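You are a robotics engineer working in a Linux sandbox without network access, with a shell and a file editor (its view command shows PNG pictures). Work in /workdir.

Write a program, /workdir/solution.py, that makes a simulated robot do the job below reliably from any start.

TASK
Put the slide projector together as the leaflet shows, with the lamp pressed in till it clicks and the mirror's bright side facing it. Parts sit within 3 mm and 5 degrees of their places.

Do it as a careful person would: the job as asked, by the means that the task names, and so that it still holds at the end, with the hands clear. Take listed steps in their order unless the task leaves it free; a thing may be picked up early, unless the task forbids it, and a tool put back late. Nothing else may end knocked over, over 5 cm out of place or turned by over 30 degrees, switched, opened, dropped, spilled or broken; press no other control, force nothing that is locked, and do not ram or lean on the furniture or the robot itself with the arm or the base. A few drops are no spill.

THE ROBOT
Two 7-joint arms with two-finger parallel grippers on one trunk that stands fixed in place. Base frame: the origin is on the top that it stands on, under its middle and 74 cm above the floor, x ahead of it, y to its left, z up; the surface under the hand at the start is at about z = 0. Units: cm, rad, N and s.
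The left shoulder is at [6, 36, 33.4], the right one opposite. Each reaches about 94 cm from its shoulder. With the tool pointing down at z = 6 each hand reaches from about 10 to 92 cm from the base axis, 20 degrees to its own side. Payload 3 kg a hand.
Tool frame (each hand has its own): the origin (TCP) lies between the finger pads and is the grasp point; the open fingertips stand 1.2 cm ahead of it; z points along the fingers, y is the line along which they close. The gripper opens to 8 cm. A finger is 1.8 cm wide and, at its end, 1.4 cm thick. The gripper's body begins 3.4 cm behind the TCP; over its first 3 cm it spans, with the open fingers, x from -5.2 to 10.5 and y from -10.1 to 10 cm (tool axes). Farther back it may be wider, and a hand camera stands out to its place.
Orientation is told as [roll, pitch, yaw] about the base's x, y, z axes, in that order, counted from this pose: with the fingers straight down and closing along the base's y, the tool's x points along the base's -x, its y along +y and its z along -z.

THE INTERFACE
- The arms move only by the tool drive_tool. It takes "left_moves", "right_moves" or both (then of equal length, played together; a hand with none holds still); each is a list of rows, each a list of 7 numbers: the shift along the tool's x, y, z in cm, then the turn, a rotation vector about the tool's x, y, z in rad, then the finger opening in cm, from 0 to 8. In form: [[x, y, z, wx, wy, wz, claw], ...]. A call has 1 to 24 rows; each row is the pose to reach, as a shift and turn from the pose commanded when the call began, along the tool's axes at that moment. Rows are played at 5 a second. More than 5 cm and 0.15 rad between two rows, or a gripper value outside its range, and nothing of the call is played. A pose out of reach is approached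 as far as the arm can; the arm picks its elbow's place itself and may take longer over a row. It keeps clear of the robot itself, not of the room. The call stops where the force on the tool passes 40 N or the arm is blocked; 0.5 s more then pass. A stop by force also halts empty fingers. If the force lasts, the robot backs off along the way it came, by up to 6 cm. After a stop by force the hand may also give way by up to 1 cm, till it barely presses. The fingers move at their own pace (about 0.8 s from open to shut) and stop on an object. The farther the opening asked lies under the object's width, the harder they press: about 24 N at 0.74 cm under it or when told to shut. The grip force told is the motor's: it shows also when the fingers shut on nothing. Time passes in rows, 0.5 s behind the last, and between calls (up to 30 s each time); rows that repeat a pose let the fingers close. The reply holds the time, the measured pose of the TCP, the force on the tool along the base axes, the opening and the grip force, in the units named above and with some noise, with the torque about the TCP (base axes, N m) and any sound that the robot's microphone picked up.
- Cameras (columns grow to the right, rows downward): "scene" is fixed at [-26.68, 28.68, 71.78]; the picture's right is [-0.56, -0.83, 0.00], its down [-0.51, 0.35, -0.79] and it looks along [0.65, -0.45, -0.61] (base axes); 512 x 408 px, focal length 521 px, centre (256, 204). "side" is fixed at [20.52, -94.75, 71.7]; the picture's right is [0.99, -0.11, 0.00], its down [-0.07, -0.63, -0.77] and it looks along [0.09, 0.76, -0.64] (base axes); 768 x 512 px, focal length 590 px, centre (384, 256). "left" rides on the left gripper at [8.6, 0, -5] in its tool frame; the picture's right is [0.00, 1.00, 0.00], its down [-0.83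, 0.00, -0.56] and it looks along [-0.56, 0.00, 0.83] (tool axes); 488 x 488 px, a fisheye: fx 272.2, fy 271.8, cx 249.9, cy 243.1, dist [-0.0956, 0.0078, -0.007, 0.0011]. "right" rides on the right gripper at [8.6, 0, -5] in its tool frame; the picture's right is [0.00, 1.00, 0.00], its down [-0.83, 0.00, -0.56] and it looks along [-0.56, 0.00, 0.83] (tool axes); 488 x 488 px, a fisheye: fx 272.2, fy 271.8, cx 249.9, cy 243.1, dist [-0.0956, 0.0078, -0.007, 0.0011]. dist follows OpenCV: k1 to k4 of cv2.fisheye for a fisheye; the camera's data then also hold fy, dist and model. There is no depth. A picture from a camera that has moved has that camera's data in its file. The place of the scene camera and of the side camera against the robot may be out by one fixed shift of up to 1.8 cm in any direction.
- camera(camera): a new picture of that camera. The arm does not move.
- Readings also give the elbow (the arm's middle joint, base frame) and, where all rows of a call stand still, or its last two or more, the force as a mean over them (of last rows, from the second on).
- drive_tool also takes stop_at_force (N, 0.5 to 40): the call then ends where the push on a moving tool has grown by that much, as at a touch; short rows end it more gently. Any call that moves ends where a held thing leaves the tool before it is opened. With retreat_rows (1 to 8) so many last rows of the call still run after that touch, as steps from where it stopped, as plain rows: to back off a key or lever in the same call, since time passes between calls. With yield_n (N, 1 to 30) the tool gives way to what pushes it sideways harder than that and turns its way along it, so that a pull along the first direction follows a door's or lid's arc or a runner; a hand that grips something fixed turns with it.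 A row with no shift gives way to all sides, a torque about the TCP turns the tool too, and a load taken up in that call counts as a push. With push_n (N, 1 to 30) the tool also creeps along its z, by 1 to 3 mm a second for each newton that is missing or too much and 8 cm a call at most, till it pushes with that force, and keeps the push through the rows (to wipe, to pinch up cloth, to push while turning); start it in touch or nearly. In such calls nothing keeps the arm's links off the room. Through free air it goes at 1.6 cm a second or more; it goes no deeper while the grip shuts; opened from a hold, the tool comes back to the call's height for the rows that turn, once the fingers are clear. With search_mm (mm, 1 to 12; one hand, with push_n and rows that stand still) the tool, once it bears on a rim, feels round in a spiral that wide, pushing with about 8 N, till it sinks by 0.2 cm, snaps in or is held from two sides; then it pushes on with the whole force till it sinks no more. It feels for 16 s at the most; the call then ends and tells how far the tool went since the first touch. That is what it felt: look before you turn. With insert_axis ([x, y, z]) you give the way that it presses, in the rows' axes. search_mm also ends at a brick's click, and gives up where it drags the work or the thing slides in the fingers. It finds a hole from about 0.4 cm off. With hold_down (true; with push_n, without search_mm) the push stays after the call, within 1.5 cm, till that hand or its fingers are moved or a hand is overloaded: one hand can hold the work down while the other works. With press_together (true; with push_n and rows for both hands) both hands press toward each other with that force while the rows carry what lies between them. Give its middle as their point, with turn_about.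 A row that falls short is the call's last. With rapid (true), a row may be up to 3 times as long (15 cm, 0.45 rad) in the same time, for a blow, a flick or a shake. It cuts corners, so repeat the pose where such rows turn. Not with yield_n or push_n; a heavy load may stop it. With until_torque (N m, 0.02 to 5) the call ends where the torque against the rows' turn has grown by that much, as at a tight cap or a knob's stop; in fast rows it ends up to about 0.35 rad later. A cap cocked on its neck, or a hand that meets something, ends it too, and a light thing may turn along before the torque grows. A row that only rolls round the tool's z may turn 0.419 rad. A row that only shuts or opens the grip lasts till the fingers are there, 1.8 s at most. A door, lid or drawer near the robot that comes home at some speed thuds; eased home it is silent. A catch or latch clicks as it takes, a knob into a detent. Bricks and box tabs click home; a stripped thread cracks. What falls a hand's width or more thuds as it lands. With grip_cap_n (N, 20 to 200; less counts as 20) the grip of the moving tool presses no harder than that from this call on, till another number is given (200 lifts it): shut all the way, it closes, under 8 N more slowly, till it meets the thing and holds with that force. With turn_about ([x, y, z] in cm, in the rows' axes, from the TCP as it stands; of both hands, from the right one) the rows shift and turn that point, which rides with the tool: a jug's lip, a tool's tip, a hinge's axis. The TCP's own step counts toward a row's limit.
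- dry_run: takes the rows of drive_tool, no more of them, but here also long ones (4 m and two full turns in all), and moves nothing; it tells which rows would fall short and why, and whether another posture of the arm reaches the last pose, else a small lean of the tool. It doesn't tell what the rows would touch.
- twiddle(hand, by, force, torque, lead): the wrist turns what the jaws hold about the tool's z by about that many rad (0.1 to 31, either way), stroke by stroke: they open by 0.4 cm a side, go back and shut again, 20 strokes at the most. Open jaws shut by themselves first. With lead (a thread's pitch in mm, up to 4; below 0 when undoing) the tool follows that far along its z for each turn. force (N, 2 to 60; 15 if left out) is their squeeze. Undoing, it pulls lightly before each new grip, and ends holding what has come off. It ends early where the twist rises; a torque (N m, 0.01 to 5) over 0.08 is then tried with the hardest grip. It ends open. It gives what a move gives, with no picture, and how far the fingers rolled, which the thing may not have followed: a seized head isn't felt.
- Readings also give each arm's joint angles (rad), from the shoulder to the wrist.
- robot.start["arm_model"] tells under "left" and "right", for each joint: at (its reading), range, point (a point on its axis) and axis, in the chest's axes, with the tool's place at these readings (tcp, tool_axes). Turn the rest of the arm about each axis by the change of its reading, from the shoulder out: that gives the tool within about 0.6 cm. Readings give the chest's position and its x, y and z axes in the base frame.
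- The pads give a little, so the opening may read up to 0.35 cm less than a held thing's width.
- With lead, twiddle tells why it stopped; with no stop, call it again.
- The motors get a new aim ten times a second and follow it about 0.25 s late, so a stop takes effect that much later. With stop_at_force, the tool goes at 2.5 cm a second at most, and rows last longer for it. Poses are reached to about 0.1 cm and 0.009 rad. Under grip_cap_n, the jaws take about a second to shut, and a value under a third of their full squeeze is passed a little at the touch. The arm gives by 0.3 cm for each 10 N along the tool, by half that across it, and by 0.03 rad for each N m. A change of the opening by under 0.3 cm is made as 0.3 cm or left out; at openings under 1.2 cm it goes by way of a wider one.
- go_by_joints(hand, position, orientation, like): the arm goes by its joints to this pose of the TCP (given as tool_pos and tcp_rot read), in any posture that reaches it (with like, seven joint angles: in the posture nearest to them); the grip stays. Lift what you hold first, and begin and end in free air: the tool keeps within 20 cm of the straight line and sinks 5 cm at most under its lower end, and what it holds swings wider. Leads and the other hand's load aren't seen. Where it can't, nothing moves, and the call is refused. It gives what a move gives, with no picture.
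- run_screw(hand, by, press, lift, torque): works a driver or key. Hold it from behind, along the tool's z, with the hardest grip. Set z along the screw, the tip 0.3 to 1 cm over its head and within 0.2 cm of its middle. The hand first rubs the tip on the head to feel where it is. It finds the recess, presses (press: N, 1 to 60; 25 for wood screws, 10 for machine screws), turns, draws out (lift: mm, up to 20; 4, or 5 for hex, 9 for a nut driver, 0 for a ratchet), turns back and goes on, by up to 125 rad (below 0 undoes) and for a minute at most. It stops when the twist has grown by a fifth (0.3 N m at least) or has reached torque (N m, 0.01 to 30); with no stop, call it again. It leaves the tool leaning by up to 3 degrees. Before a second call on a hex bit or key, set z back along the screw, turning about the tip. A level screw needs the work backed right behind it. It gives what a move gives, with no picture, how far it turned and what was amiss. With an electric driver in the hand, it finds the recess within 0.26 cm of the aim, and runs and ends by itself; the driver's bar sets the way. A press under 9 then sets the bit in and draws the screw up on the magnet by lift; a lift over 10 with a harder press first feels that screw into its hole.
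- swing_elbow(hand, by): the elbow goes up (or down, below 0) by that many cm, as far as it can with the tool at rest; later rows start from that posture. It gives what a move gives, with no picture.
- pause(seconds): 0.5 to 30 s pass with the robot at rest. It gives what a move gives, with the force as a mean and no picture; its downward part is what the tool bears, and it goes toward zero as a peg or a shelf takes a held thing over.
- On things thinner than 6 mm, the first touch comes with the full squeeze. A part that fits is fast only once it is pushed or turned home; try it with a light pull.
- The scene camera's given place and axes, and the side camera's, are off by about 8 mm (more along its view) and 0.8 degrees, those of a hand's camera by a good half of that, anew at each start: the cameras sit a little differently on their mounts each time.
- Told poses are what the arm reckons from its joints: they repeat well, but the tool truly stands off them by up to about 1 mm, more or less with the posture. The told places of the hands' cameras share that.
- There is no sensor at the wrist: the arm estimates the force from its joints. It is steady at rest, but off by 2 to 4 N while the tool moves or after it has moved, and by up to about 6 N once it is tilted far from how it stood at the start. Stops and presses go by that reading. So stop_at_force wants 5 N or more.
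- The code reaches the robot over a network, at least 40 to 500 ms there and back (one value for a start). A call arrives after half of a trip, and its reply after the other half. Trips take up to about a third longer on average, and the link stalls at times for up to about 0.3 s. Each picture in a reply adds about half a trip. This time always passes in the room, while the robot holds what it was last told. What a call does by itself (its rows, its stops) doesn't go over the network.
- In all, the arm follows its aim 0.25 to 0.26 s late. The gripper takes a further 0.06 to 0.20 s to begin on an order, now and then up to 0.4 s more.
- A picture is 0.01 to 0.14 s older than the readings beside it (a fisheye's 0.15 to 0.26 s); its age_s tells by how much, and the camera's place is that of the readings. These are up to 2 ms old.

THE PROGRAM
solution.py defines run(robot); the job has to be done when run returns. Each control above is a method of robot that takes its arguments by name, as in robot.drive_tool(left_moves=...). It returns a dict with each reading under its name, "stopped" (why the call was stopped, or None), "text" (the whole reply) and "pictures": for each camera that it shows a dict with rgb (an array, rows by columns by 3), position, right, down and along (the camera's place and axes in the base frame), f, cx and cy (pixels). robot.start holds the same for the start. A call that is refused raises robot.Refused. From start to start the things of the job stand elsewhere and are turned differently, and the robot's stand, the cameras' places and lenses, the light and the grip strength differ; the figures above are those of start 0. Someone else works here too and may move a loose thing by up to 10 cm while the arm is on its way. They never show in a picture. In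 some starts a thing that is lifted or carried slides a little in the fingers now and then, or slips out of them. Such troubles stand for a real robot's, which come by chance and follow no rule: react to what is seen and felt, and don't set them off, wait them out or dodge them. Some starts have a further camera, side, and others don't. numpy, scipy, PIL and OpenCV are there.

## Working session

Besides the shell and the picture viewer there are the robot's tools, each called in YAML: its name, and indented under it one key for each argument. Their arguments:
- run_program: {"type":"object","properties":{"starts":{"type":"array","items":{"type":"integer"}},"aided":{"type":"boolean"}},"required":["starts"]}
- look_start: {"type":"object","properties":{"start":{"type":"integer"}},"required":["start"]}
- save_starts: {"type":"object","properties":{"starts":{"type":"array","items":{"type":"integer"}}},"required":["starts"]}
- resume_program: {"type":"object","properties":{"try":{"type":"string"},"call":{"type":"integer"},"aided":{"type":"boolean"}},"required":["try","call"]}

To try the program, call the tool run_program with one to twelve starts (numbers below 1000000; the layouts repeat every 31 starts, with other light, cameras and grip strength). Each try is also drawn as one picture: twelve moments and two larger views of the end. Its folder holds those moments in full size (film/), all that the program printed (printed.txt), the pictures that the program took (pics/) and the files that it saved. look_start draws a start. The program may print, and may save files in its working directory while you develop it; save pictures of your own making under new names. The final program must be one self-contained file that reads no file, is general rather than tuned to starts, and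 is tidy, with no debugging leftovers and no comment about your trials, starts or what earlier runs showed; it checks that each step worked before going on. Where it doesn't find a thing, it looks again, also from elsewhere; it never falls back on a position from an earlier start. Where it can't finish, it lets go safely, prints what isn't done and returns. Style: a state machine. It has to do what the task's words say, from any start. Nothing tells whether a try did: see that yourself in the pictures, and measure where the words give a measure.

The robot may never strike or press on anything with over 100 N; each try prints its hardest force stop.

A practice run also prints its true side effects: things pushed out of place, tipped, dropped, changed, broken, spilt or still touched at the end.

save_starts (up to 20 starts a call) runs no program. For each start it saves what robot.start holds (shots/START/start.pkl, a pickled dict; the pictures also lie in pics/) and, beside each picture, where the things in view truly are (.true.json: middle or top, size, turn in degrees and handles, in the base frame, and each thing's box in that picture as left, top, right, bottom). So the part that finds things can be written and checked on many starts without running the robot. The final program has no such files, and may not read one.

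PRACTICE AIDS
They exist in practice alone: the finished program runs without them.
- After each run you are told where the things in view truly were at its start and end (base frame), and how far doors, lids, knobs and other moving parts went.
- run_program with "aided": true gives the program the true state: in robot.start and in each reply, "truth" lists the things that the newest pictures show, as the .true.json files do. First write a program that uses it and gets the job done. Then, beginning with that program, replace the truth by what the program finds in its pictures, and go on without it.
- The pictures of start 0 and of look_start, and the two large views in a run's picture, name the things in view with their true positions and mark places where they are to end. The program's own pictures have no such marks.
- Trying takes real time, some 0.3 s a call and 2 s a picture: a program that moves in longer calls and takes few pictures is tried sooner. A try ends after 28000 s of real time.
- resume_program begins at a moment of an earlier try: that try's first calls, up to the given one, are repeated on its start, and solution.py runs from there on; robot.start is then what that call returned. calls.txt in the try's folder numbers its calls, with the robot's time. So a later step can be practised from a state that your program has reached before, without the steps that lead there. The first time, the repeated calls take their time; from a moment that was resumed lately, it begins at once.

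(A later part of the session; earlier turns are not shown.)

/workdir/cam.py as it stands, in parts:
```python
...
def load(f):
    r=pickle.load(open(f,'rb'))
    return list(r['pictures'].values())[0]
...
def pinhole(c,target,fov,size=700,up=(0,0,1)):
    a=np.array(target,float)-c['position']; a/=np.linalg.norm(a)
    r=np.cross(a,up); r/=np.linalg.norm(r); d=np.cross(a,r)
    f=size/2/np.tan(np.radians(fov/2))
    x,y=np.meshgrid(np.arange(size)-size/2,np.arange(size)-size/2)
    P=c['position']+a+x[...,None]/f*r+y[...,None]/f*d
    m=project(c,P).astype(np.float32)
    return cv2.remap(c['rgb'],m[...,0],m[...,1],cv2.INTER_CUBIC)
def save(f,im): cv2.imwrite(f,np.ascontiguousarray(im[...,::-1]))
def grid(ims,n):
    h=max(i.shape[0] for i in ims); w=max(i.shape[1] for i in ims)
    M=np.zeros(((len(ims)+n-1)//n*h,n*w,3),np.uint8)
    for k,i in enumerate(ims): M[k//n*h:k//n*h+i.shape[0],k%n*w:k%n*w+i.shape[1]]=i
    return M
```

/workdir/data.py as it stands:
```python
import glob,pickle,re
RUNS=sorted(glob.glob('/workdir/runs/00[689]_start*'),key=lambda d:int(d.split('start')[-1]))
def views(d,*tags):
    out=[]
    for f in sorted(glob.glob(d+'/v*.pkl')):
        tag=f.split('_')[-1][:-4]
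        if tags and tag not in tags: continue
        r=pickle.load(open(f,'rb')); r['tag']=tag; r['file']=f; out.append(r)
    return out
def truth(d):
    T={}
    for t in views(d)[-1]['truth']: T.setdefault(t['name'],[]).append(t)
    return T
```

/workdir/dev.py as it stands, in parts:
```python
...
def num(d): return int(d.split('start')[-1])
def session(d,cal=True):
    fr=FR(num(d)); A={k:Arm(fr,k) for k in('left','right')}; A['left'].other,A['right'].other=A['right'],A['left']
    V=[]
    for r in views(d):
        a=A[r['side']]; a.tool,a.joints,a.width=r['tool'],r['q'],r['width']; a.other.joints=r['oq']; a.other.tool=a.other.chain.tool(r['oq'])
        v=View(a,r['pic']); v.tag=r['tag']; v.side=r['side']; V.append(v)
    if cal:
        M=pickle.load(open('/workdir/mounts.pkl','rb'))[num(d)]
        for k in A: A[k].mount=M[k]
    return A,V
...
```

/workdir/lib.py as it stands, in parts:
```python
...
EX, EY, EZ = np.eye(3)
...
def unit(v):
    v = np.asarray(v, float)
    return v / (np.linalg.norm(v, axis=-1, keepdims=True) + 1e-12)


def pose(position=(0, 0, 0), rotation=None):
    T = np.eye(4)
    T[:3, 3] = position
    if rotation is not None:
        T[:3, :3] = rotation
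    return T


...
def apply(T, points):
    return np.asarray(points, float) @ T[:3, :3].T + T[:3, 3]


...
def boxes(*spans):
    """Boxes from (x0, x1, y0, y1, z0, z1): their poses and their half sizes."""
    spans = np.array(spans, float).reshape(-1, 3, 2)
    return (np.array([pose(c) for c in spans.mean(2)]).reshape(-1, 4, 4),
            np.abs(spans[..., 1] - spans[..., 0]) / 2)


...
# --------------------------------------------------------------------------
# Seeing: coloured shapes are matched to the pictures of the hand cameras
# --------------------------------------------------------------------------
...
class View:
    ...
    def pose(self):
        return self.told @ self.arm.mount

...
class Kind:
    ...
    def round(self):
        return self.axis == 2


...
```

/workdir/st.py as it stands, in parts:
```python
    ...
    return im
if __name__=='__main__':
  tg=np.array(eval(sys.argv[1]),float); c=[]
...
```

View /workdir/view/sheet.png

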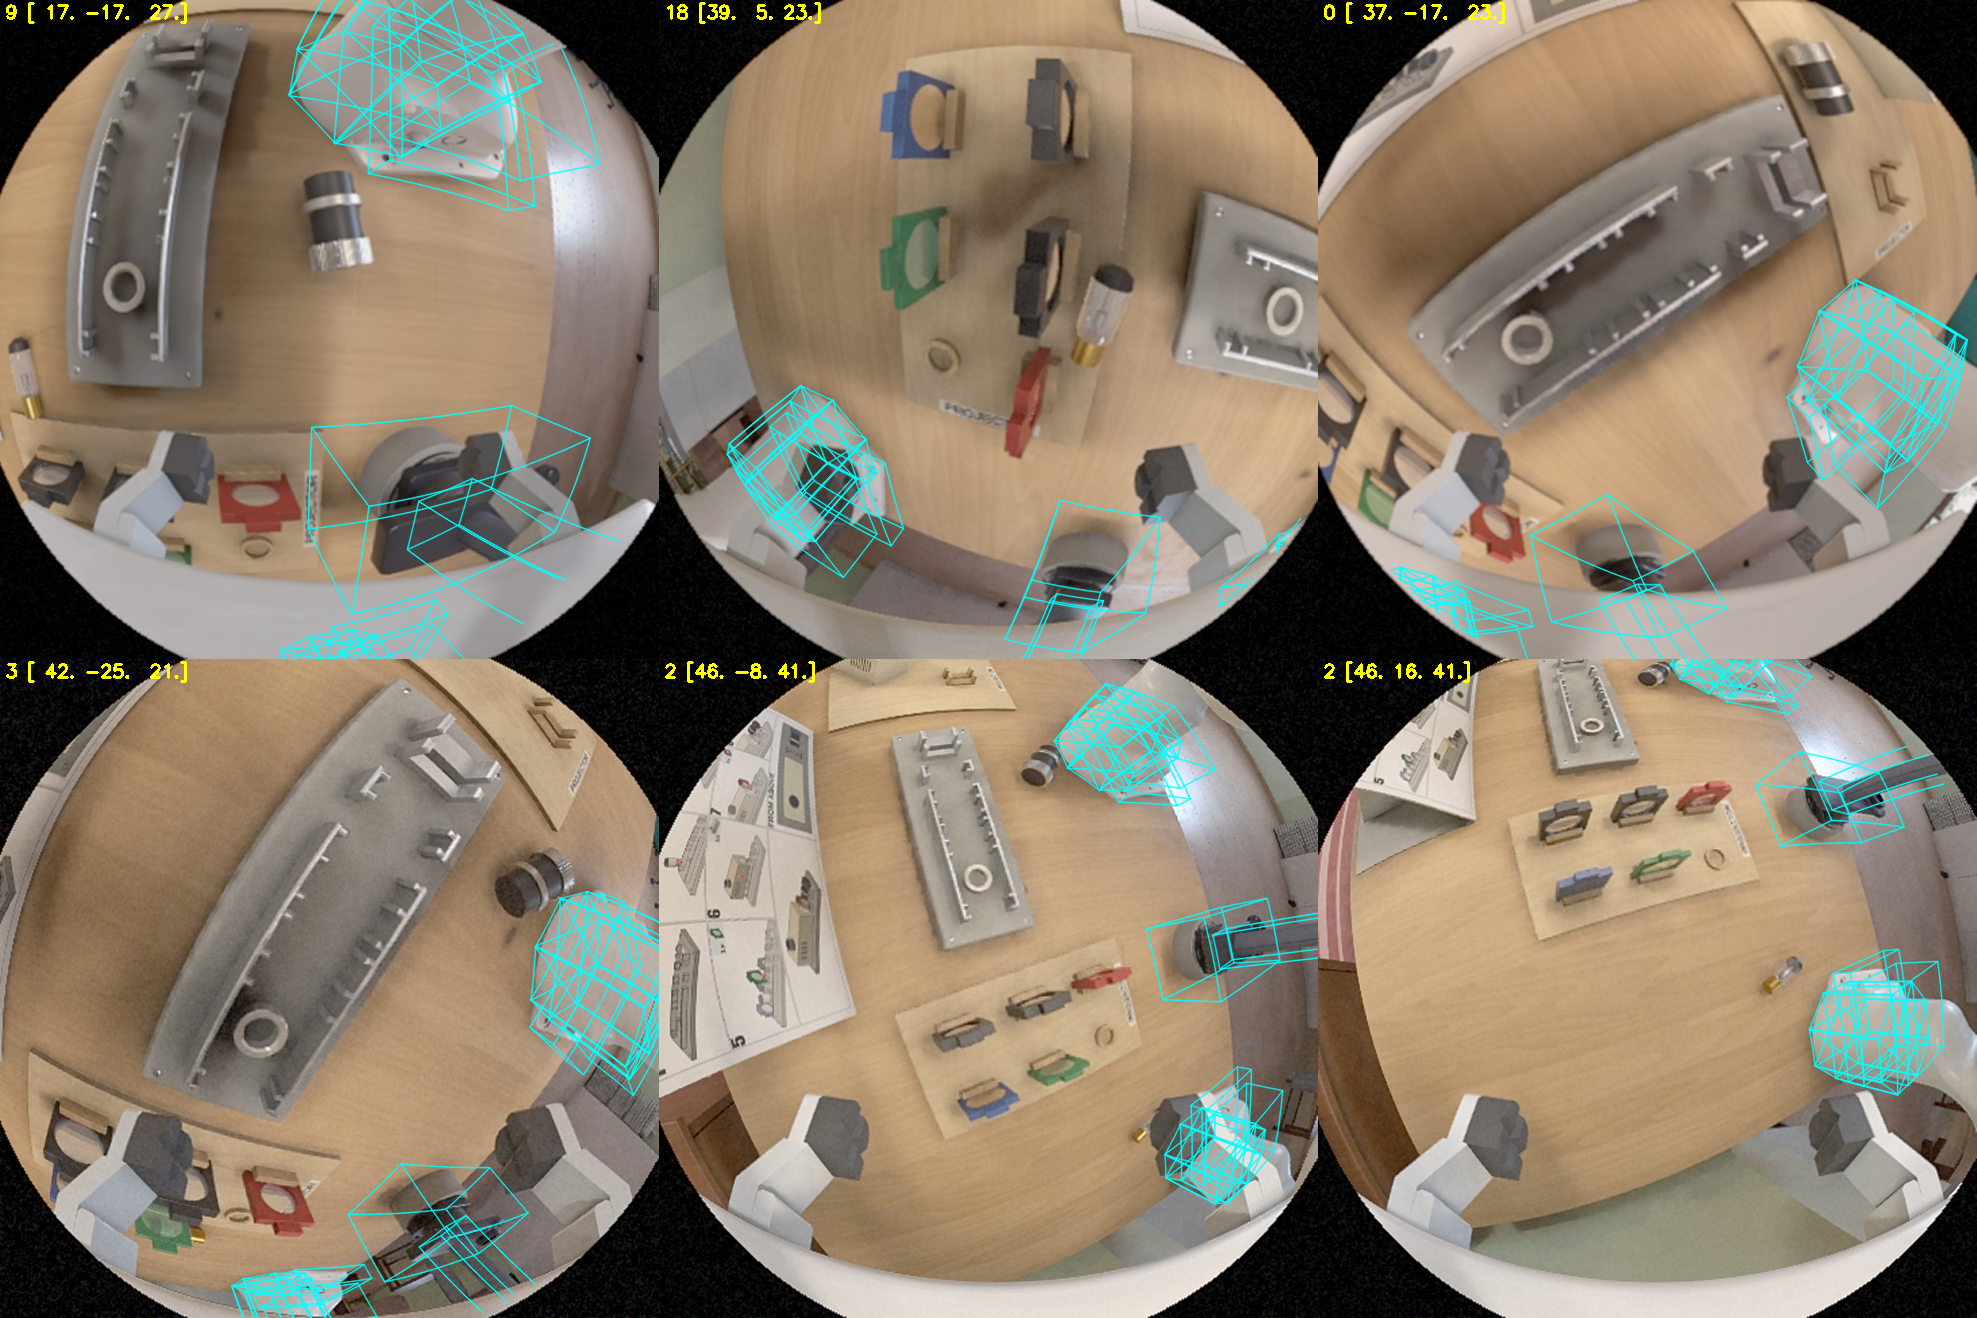

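```bash
cd /workdir && cat > st2.py <<'E'
from dev import *
import sys, cam
def cams():
  out=[]
  for d in RUNS:
    M=pickle.load(open('mounts.pkl','rb'))[num(d)]
    for r in views(d):
        c=dict(r['pic']); T=pose(c['position'],np.column_stack([c[k] for k in('right','down','along')]))@M[r['side']]
        c['position']=T[:3,3]; c['right'],c['down'],c['along']=T[:3,:3].T; c['name']='%d %s'%(num(d),r['file'][-14:-4]); out.append(c)
  for n in range(12):
    for k,c in pickle.load(open(f'shots/{n}/start.pkl','rb'))['pictures'].items():
        if k in('scene','side'): c=dict(c); c['position']=np.array(c['position']); c['name']=f'{n} {k}'; out.append(c)
  return out
def pin(c,tg,half,size,sol=None):
    a=unit(tg-c['position']); r=unit(np.cross(a,EZ)); d=np.cross(a,r); f=size/2/half*np.linalg.norm(tg-c['position'])
    im=cam.pinhole(c,tg,math.degrees(2*math.atan(size/2/f)),size); im=(255*(im/255.)**.5).astype(np.uint8)
    for F,h in zip(*(sol or boxes())):
        C=np.array(list(itertools.product((-1,1),repeat=3)))
        for p,q in itertools.combinations(C,2):
            if abs(p-q).sum()==2:
                P=(apply(F,np.linspace(p*h,q*h,30))-c['position'])@np.array([r,d,a]).T; P=P[P[:,2]>3]
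                if len(P)>1: cv2.polylines(im,[((P[:,:2]/P[:,2:]*f+size/2)*16).astype(np.int32)],False,(0,255,255),1,cv2.LINE_AA,4)
    cv2.putText(im,c['name']+' %s'%c['position'].round(),(5,18),0,.5,(255,255,0),1)
    return im
if __name__=='__main__':
    tg=np.array(eval(sys.argv[1]),float); sol=eval(sys.argv[2]); C=[c for c in cams() if unit(tg-c['position'])@c['along']>.72]
    C.sort(key=lambda c:np.linalg.norm(tg-c['position'])/c['f']); S=[]
    for c in C:
        if all(np.linalg.norm(unit(tg-c['position'])-unit(tg-s['position']))>.35 for s in S): S.append(c)
    save('view/sheet.png',grid([pin(c,tg,float(sys.argv[3]),480,sol) for c in S[:8]],4))
E
OMP_NUM_THREADS=1 python3 st2.py "(1,0,6)" "joined([boxes((-4.5,4.5,-4.5,4.5,0,4),(-6,6.5,-4.5,4.5,8,9)),moved(shift(1, 0, 8) @ turn(EY, -0.205), boxes((-2,2,-2,2,0,100)))])" 13
```

```text
(no output)
```

View /workdir/view/sheet.png

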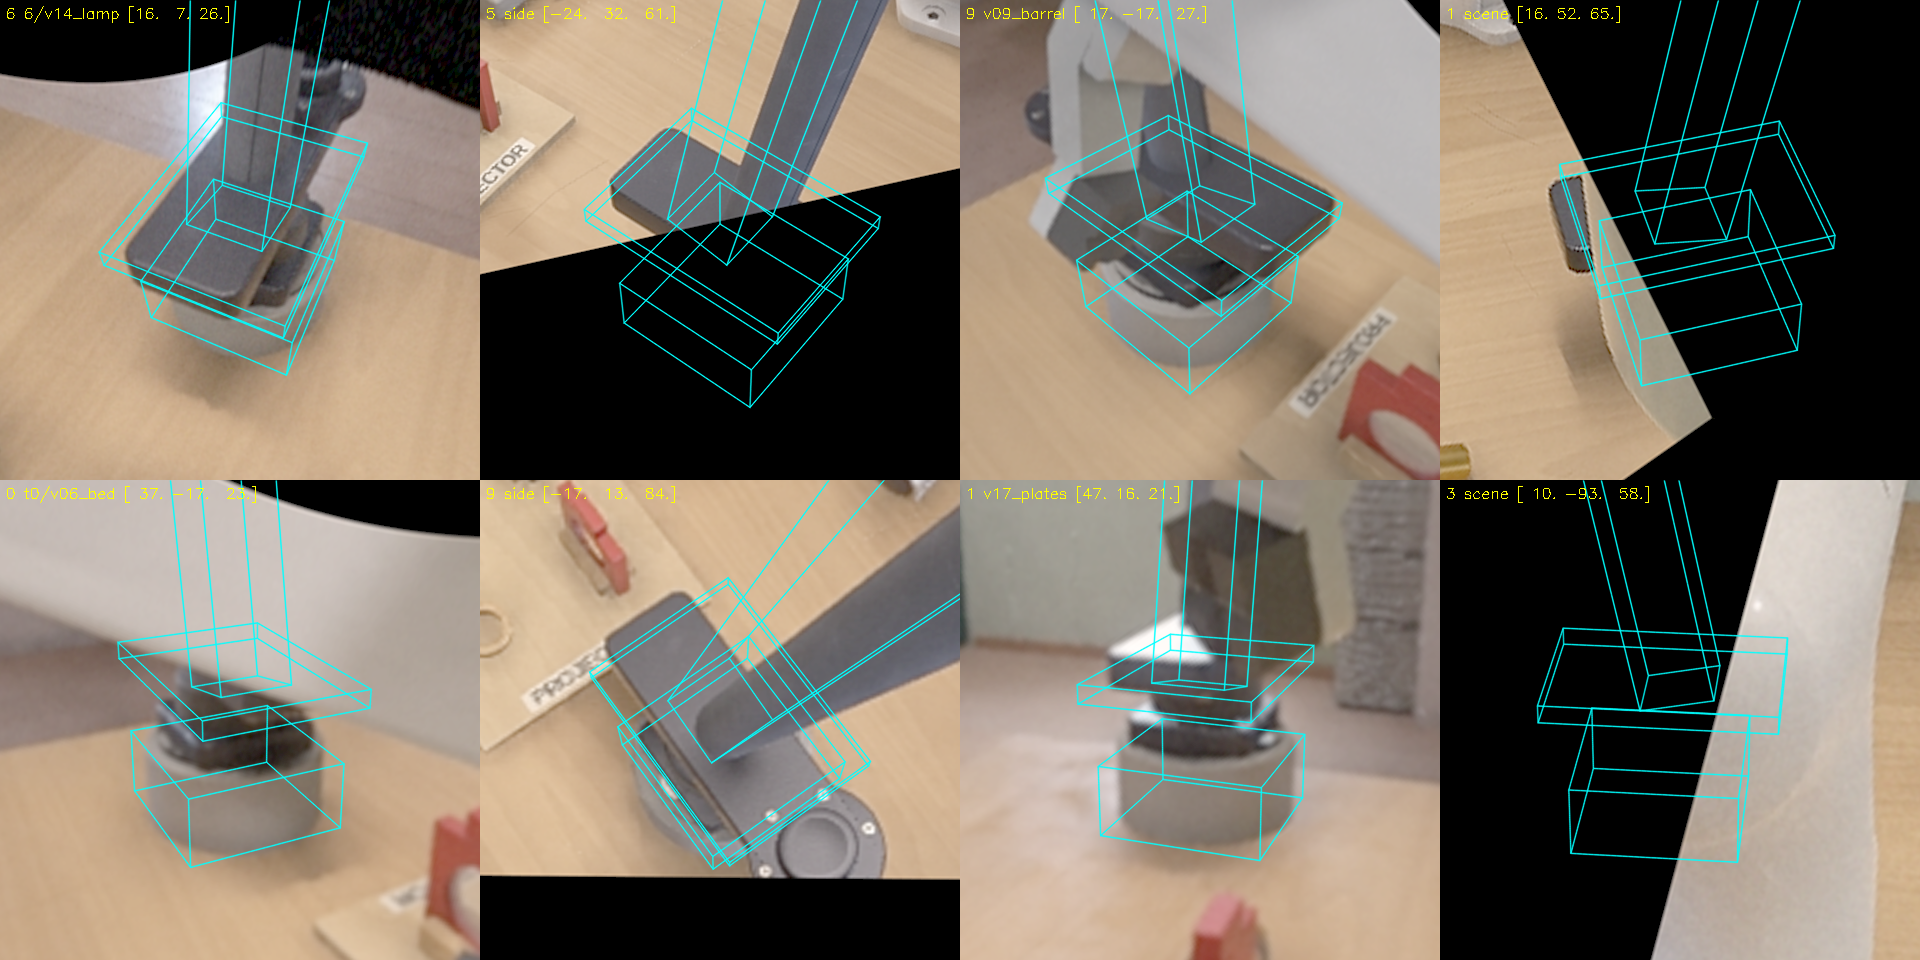

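```bash
cd /workdir && OMP_NUM_THREADS=1 python3 st2.py "(0,0,18)" "joined([boxes((-5,5,-5,5,0,7),(-14,7,-3.2,3.2,7,9.8)),moved(shift(-0.3, 0, 9) @ turn(EY, -0.24), boxes((-2,2,-1.8,1.8,0,100)))])" 24; cp view/sheet.png view/a.png;  OMP_NUM_THREADS=1 python3 st2.py "(8,-36,6)" "STAND" 16; cp view/sheet.png view/b.png
```

```text
(no output)
```

View /workdir/view/a.png

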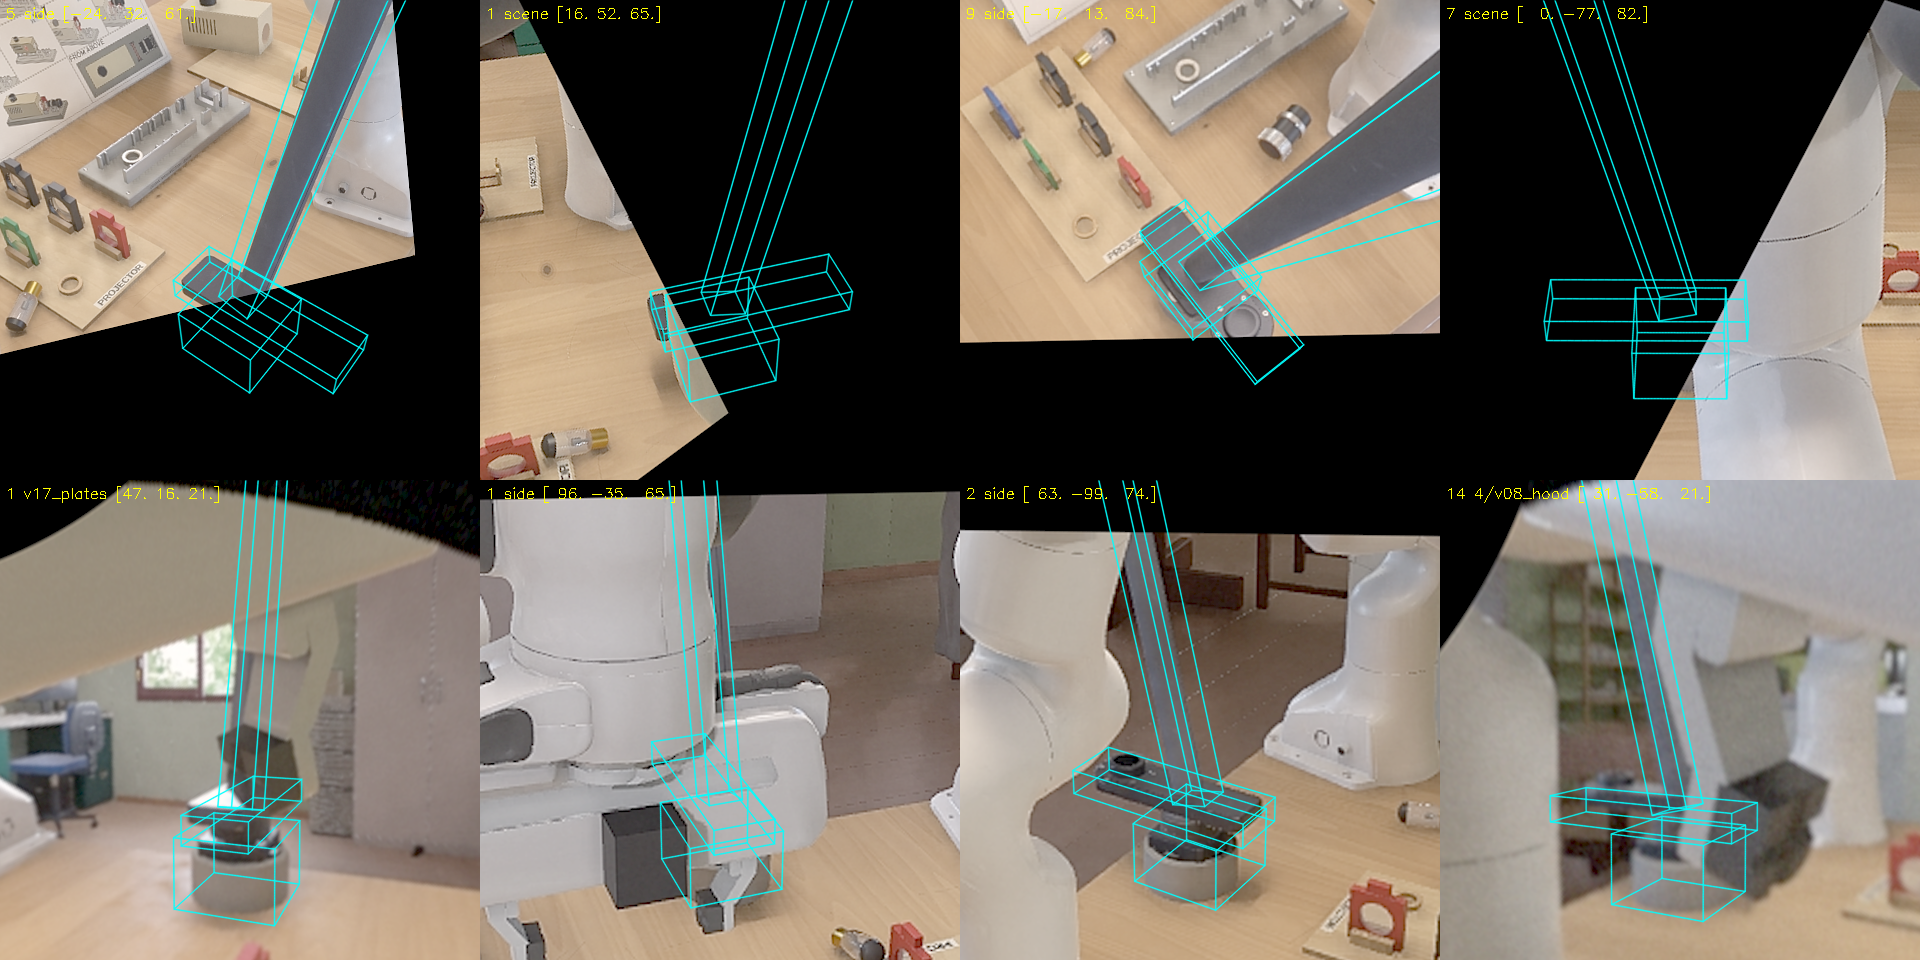

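View /workdir/view/b.png

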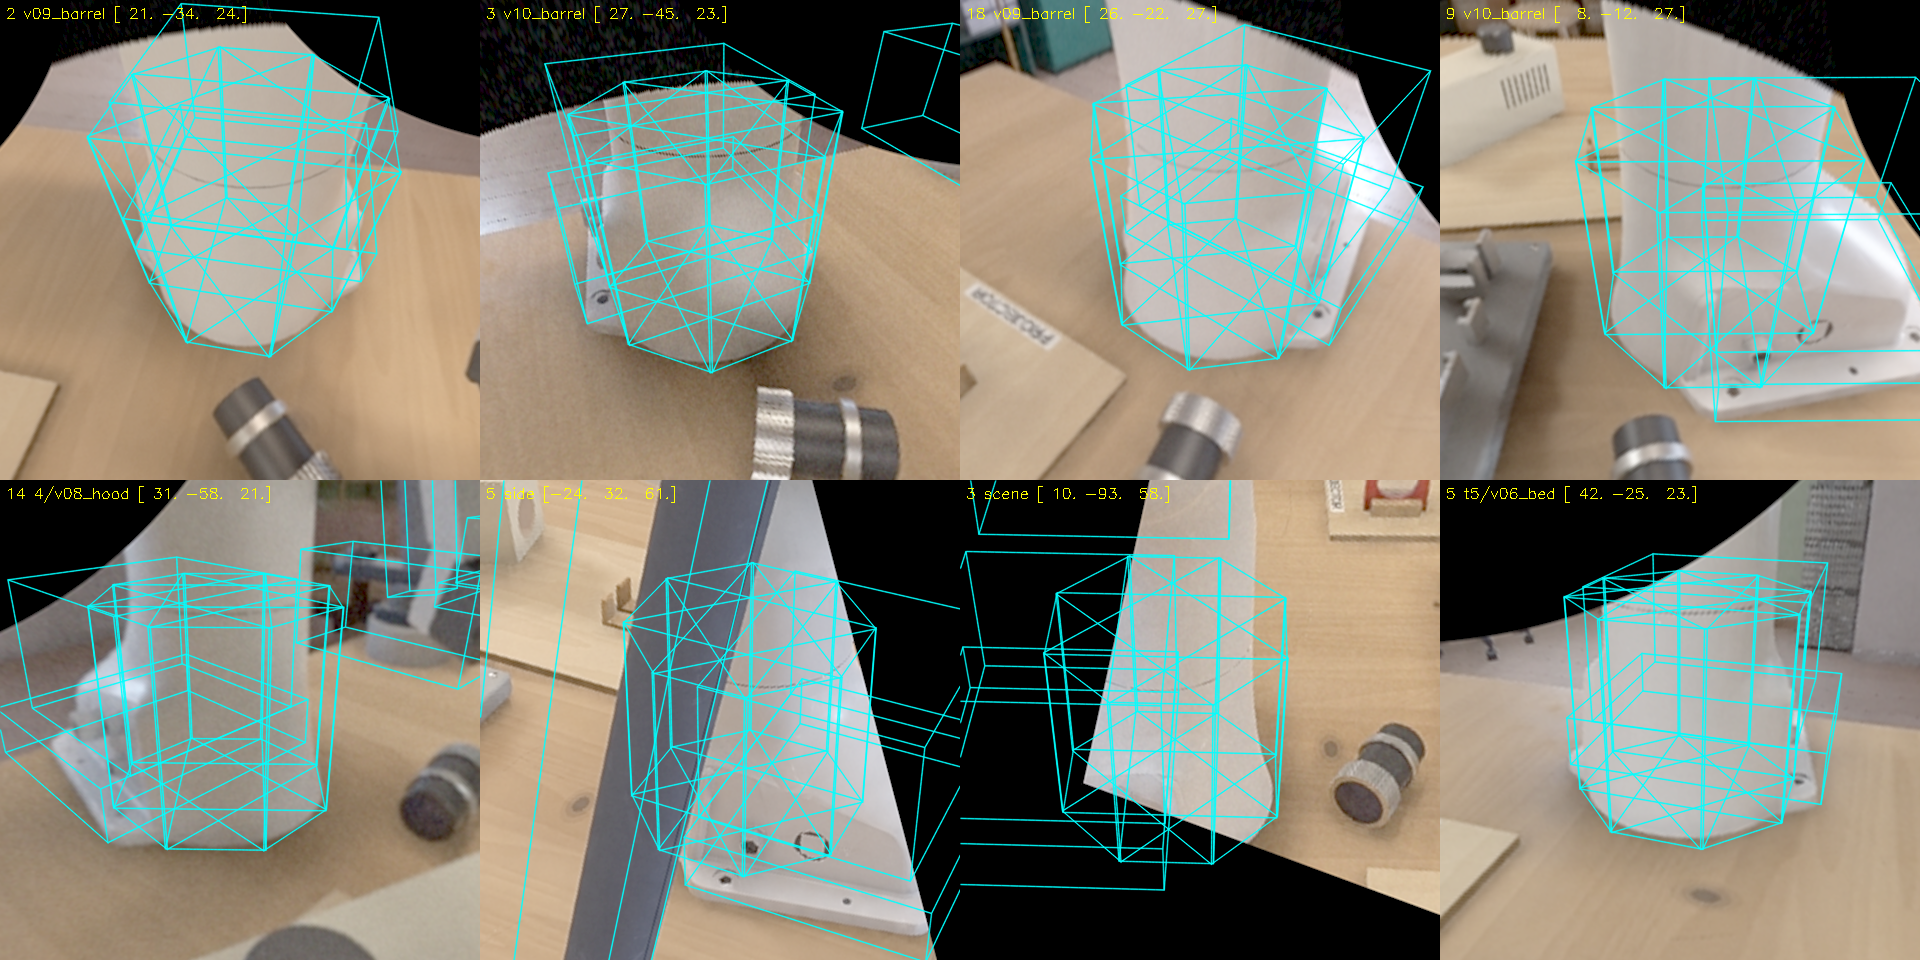

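```bash
cd /workdir && cat ls_true.py; ls shots/3 shots/3/pics; python3 - <<'E'
import json,glob,collections,pickle,math,numpy as np
np.set_printoptions(precision=2,suppress=True)
FIT=pickle.load(open('fit.pkl','rb'))
names=collections.Counter()
for n in range(31):
    T={}
    for f in glob.glob(f'shots/{n}/**/*.true.json',recursive=True):
        j=json.load(open(f)); j=j if isinstance(j,list) else j.get('things',j)
        for t in j: T[(t['name'],tuple(t.get('centre',t.get('top',()))))]=t
    for k in T: names[k[0]]+=1
    o=''
    for (nm,c),t in T.items():
        k={'projector lamp':'lamp','lens barrel':'barrel','lamp hood':'hood'}.get(nm)
        if k:
            o+=f" {k} {c} {t.get('yaw')}"
            if n in FIT:
                P=[P for m,P in FIT[n] if m==k][0]; a=P[:3,0 if k=='hood' else 2]; o+=' [%.0f %.0f]'%(math.degrees(math.atan2(a[1],a[0])),math.degrees(math.asin(a[2])))
    print(n,o)
print(names)
E
```

```text
import json,glob,pickle,sys
odd=set()
for s in range(40):
    th={}
    d=pickle.load(open(f'shots/{s}/start.pkl','rb'))
    for f in sorted(glob.glob(f'shots/{s}/pics/*.true.json')):
        for t in json.load(open(f))['things']:
            if 'size' not in t: odd.add(str(t)); continue
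            th[(t['name'],tuple(t['centre']))]=t
    g=lambda n:[(t['centre'],int(t['yaw']),t['tilt']) for k,t in th.items() if k[0]==n]
    f=lambda n:' '.join('%5.1f %5.1f %3.1f y%4d t%2d'%(*c,y,t) for c,y,t in g(n)) or ' '*25
    f2=lambda n:' '.join('%5.1f %5.1f y%4d'%(*c[:2],y) for c,y,t in g(n)) or ' '*17
    print('%2d'%s,'S' if 'side' in d['pictures'] else '-','bed',f2('projector bed'),'|gb',f2('projector glass board'),'|hb',f2('projector hood board'),'|lf',f2('projector leaflet'),'|lamp',f('projector lamp'),'|bar',f('lens barrel'),'|hood',f('lamp hood'))
print(list(odd)[:5])
for s in range(40):
    d=pickle.load(open(f'shots/{s}/start.pkl','rb'))
    p=d['pictures']
    print(s,d['left_tool_pos'],d['left_tcp_rot'],d['right_tool_pos'],p['scene']['position'],p['left']['f'],p['left']['cx'],p['left']['cy'],p['left']['rgb'].shape,p['right']['f'], p['left'].get('model'))
shots/3:
pics
start.pkl

shots/3/pics:
000_left.json
000_left.png
000_left.true.json
000_right.json
000_right.png
000_right.true.json
000_scene.json
000_scene.png
000_scene.true.json
000_side.json
000_side.png
000_side.true.json
0  barrel (34.7, -40.3, 2.9) 0.0 [-0 4] hood (39.7, -53.9, 5.8) -161.0 [-161 -0] lamp (43.3, 9.4, 1.3) -129.0 [127 2]
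1  barrel (26.9, -36.5, 2.9) 102.0 [102 1] hood (42.0, -50.5, 5.8) 169.0 [169 -0] lamp (17.5, 7.2, 2.0) -176.0 [8 21]
2  barrel (19.2, -32.3, 2.1) 46.0 [45 6] hood (41.4, -65.9, 5.8) -60.0 [-60 0] lamp (17.0, 23.6, 1.3) -72.0 [-162 5]
3  barrel (20.4, -35.9, 2.1) -121.0 [-119 4] hood (49.3, -53.9, 5.8) 168.0 [168 5] lamp (30.1, 13.4, 1.3) 101.0 [0 2]
4  barrel (17.2, -50.8, 2.7) -177.0 [-176 -8] hood (38.5, -40.4, 5.9) 171.0 [171 -0] lamp (52.1, 7.9, 1.3) -69.0 [-159 3]
5  barrel (20.5, -58.4, 2.9) 119.0 [120 1] hood (46.5, -57.2, 5.8) -168.0 [-168 5] lamp (25.6, 12.0, 1.6) 128.0 [114 -9]
6  barrel (33.0, -53.7, 2.9) -156.0 [-156 3] hood (15.2, -16.6, 5.1) 71.0 [71 0] lamp (13.0, 9.6, 1.3) -48.0 [42 4]
7  barrel (44.2, -25.7, 2.1) 90.0 [90 5] hood (44.9, -54.0, 5.8) -15.0 [-15 0] lamp (48.3, 25.2, 1.3) 100.0 [10 -0]
8  barrel (16.1, -20.7, 2.1) -172.0 [-172 2] hood (39.6, -49.6, 5.9) -54.0 [-54 0] lamp (42.7, 26.4, 1.3) 171.0 [-90 -0]
9  barrel (9.3, -21.5, 2.2) 104.0 [103 6] hood (29.7, -61.9, 5.8) 54.0 [54 0] lamp (35.0, -9.1, 1.3) 20.0 [-82 3]
10  barrel (45.2, -35.9, 2.1) 96.0 [95 4] hood (36.7, -63.2, 5.8) 50.0 [50 0] lamp (17.5, -13.3, 1.3) 59.0 [-30 1]
11  barrel (17.6, -61.4, 2.9) -6.0 hood (42.2, -63.7, 5.8) -102.0 lamp (36.1, 17.2, 1.3) 64.0
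12  barrel (23.2, -38.9, 2.9) 170.0 [170 3] hood (45.5, -47.8, 5.8) 177.0 [176 -0] lamp (43.4, 22.5, 1.7) 53.0 [-78 15]
13  barrel (27.1, -46.7, 2.9) -31.0 hood (44.6, -50.2, 5.8) 171.0 lamp (44.7, 8.6, 2.1) -26.0
14  barrel (19.1, -28.3, 2.1) 96.0 [94 6] hood (27.1, -47.5, 5.9) 71.0 [71 0] lamp (46.3, -12.9, 1.3) -160.0 [-69 0]
15  barrel (34.9, -28.7, 2.1) -166.0 [-166 7] hood (30.5, -60.8, 5.8) -69.0 [-69 -0] lamp (33.2, -9.5, 1.3) -67.0 [34 2]
16  barrel (21.4, -21.9, 2.1) -84.0 hood (45.4, -51.2, 5.8) -50.0 lamp (19.3, 1.2, 1.3) -67.0
17  barrel (45.1, -28.9, 2.1) -162.0 [-162 6] hood (18.0, -19.1, 5.1) 96.0 [96 -0] lamp (38.1, 25.3, 1.3) 5.0 [-85 2]
18  barrel (19.5, -28.8, 2.1) -167.0 [-167 1] hood (35.2, -49.4, 5.8) 105.0 [105 -0] lamp (30.3, 5.7, 2.1) 175.0 [-10 3]
19  barrel (27.0, -54.0, 2.9) -52.0 hood (36.9, -48.0, 5.9) -96.0 lamp (46.6, -7.2, 1.3) 5.0
20  barrel (18.7, -18.0, 2.1) 28.0 [27 7] hood (32.3, -64.2, 5.7) 4.0 [5 0] lamp (15.6, 17.4, 1.3) -70.0 [20 2]
21  barrel (44.6, -44.1, 2.9) 60.0 hood (41.5, -56.1, 5.8) -175.0 lamp (20.8, -14.6, 1.3) -160.0
22  barrel (19.3, -44.9, 2.9) 70.0 hood (41.2, -51.2, 5.8) -174.0 lamp (24.2, -9.5, 1.3) -122.0
23  barrel (20.2, -25.2, 2.1) 19.0 hood (46.3, -47.0, 5.8) -14.0 lamp (42.2, -10.2, 1.3) 114.0
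24  barrel (23.8, -48.6, 2.9) -99.0 hood (45.0, -44.5, 5.8) -157.0 lamp (23.4, 14.0, 2.1) -24.0
25  barrel (16.7, -47.4, 2.6) -68.0 hood (42.2, -58.5, 5.8) -76.0 lamp (18.4, 14.9, 1.3) 126.0
26  barrel (23.3, -44.9, 2.9) -10.0 hood (23.0, -62.2, 5.7) -169.0 lamp (19.4, 10.7, 2.1) -134.0
27  barrel (17.6, -44.7, 2.7) 122.0 hood (20.9, -61.0, 5.8) -7.0 lamp (46.2, -21.1, 1.3) -2.0
28  barrel (23.7, -52.5, 2.9) 105.0 hood (42.8, -45.1, 5.8) 1.0 lamp (43.6, -9.1, 1.3) -15.0
29  barrel (16.6, -24.3, 2.1) -51.0 hood (39.4, -56.0, 5.8) -64.0 lamp (40.6, 23.6, 1.4) 159.0
30  barrel (23.6, -42.9, 2.9) 132.0 hood (38.3, -52.9, 5.9) -132.0 lamp (32.5, -3.0, 1.3) -89.0
Counter({'condenser lens': 62, 'lamp mirror': 31, 'heat filter': 31, 'slide carrier': 31, 'lens barrel': 31, 'lamp hood': 31, 'projector lamp': 31, 'projector leaflet': 31, 'projector bed': 30, 'projector hood board': 29, 'projector glass board': 27, 'record player platter': 5})
```

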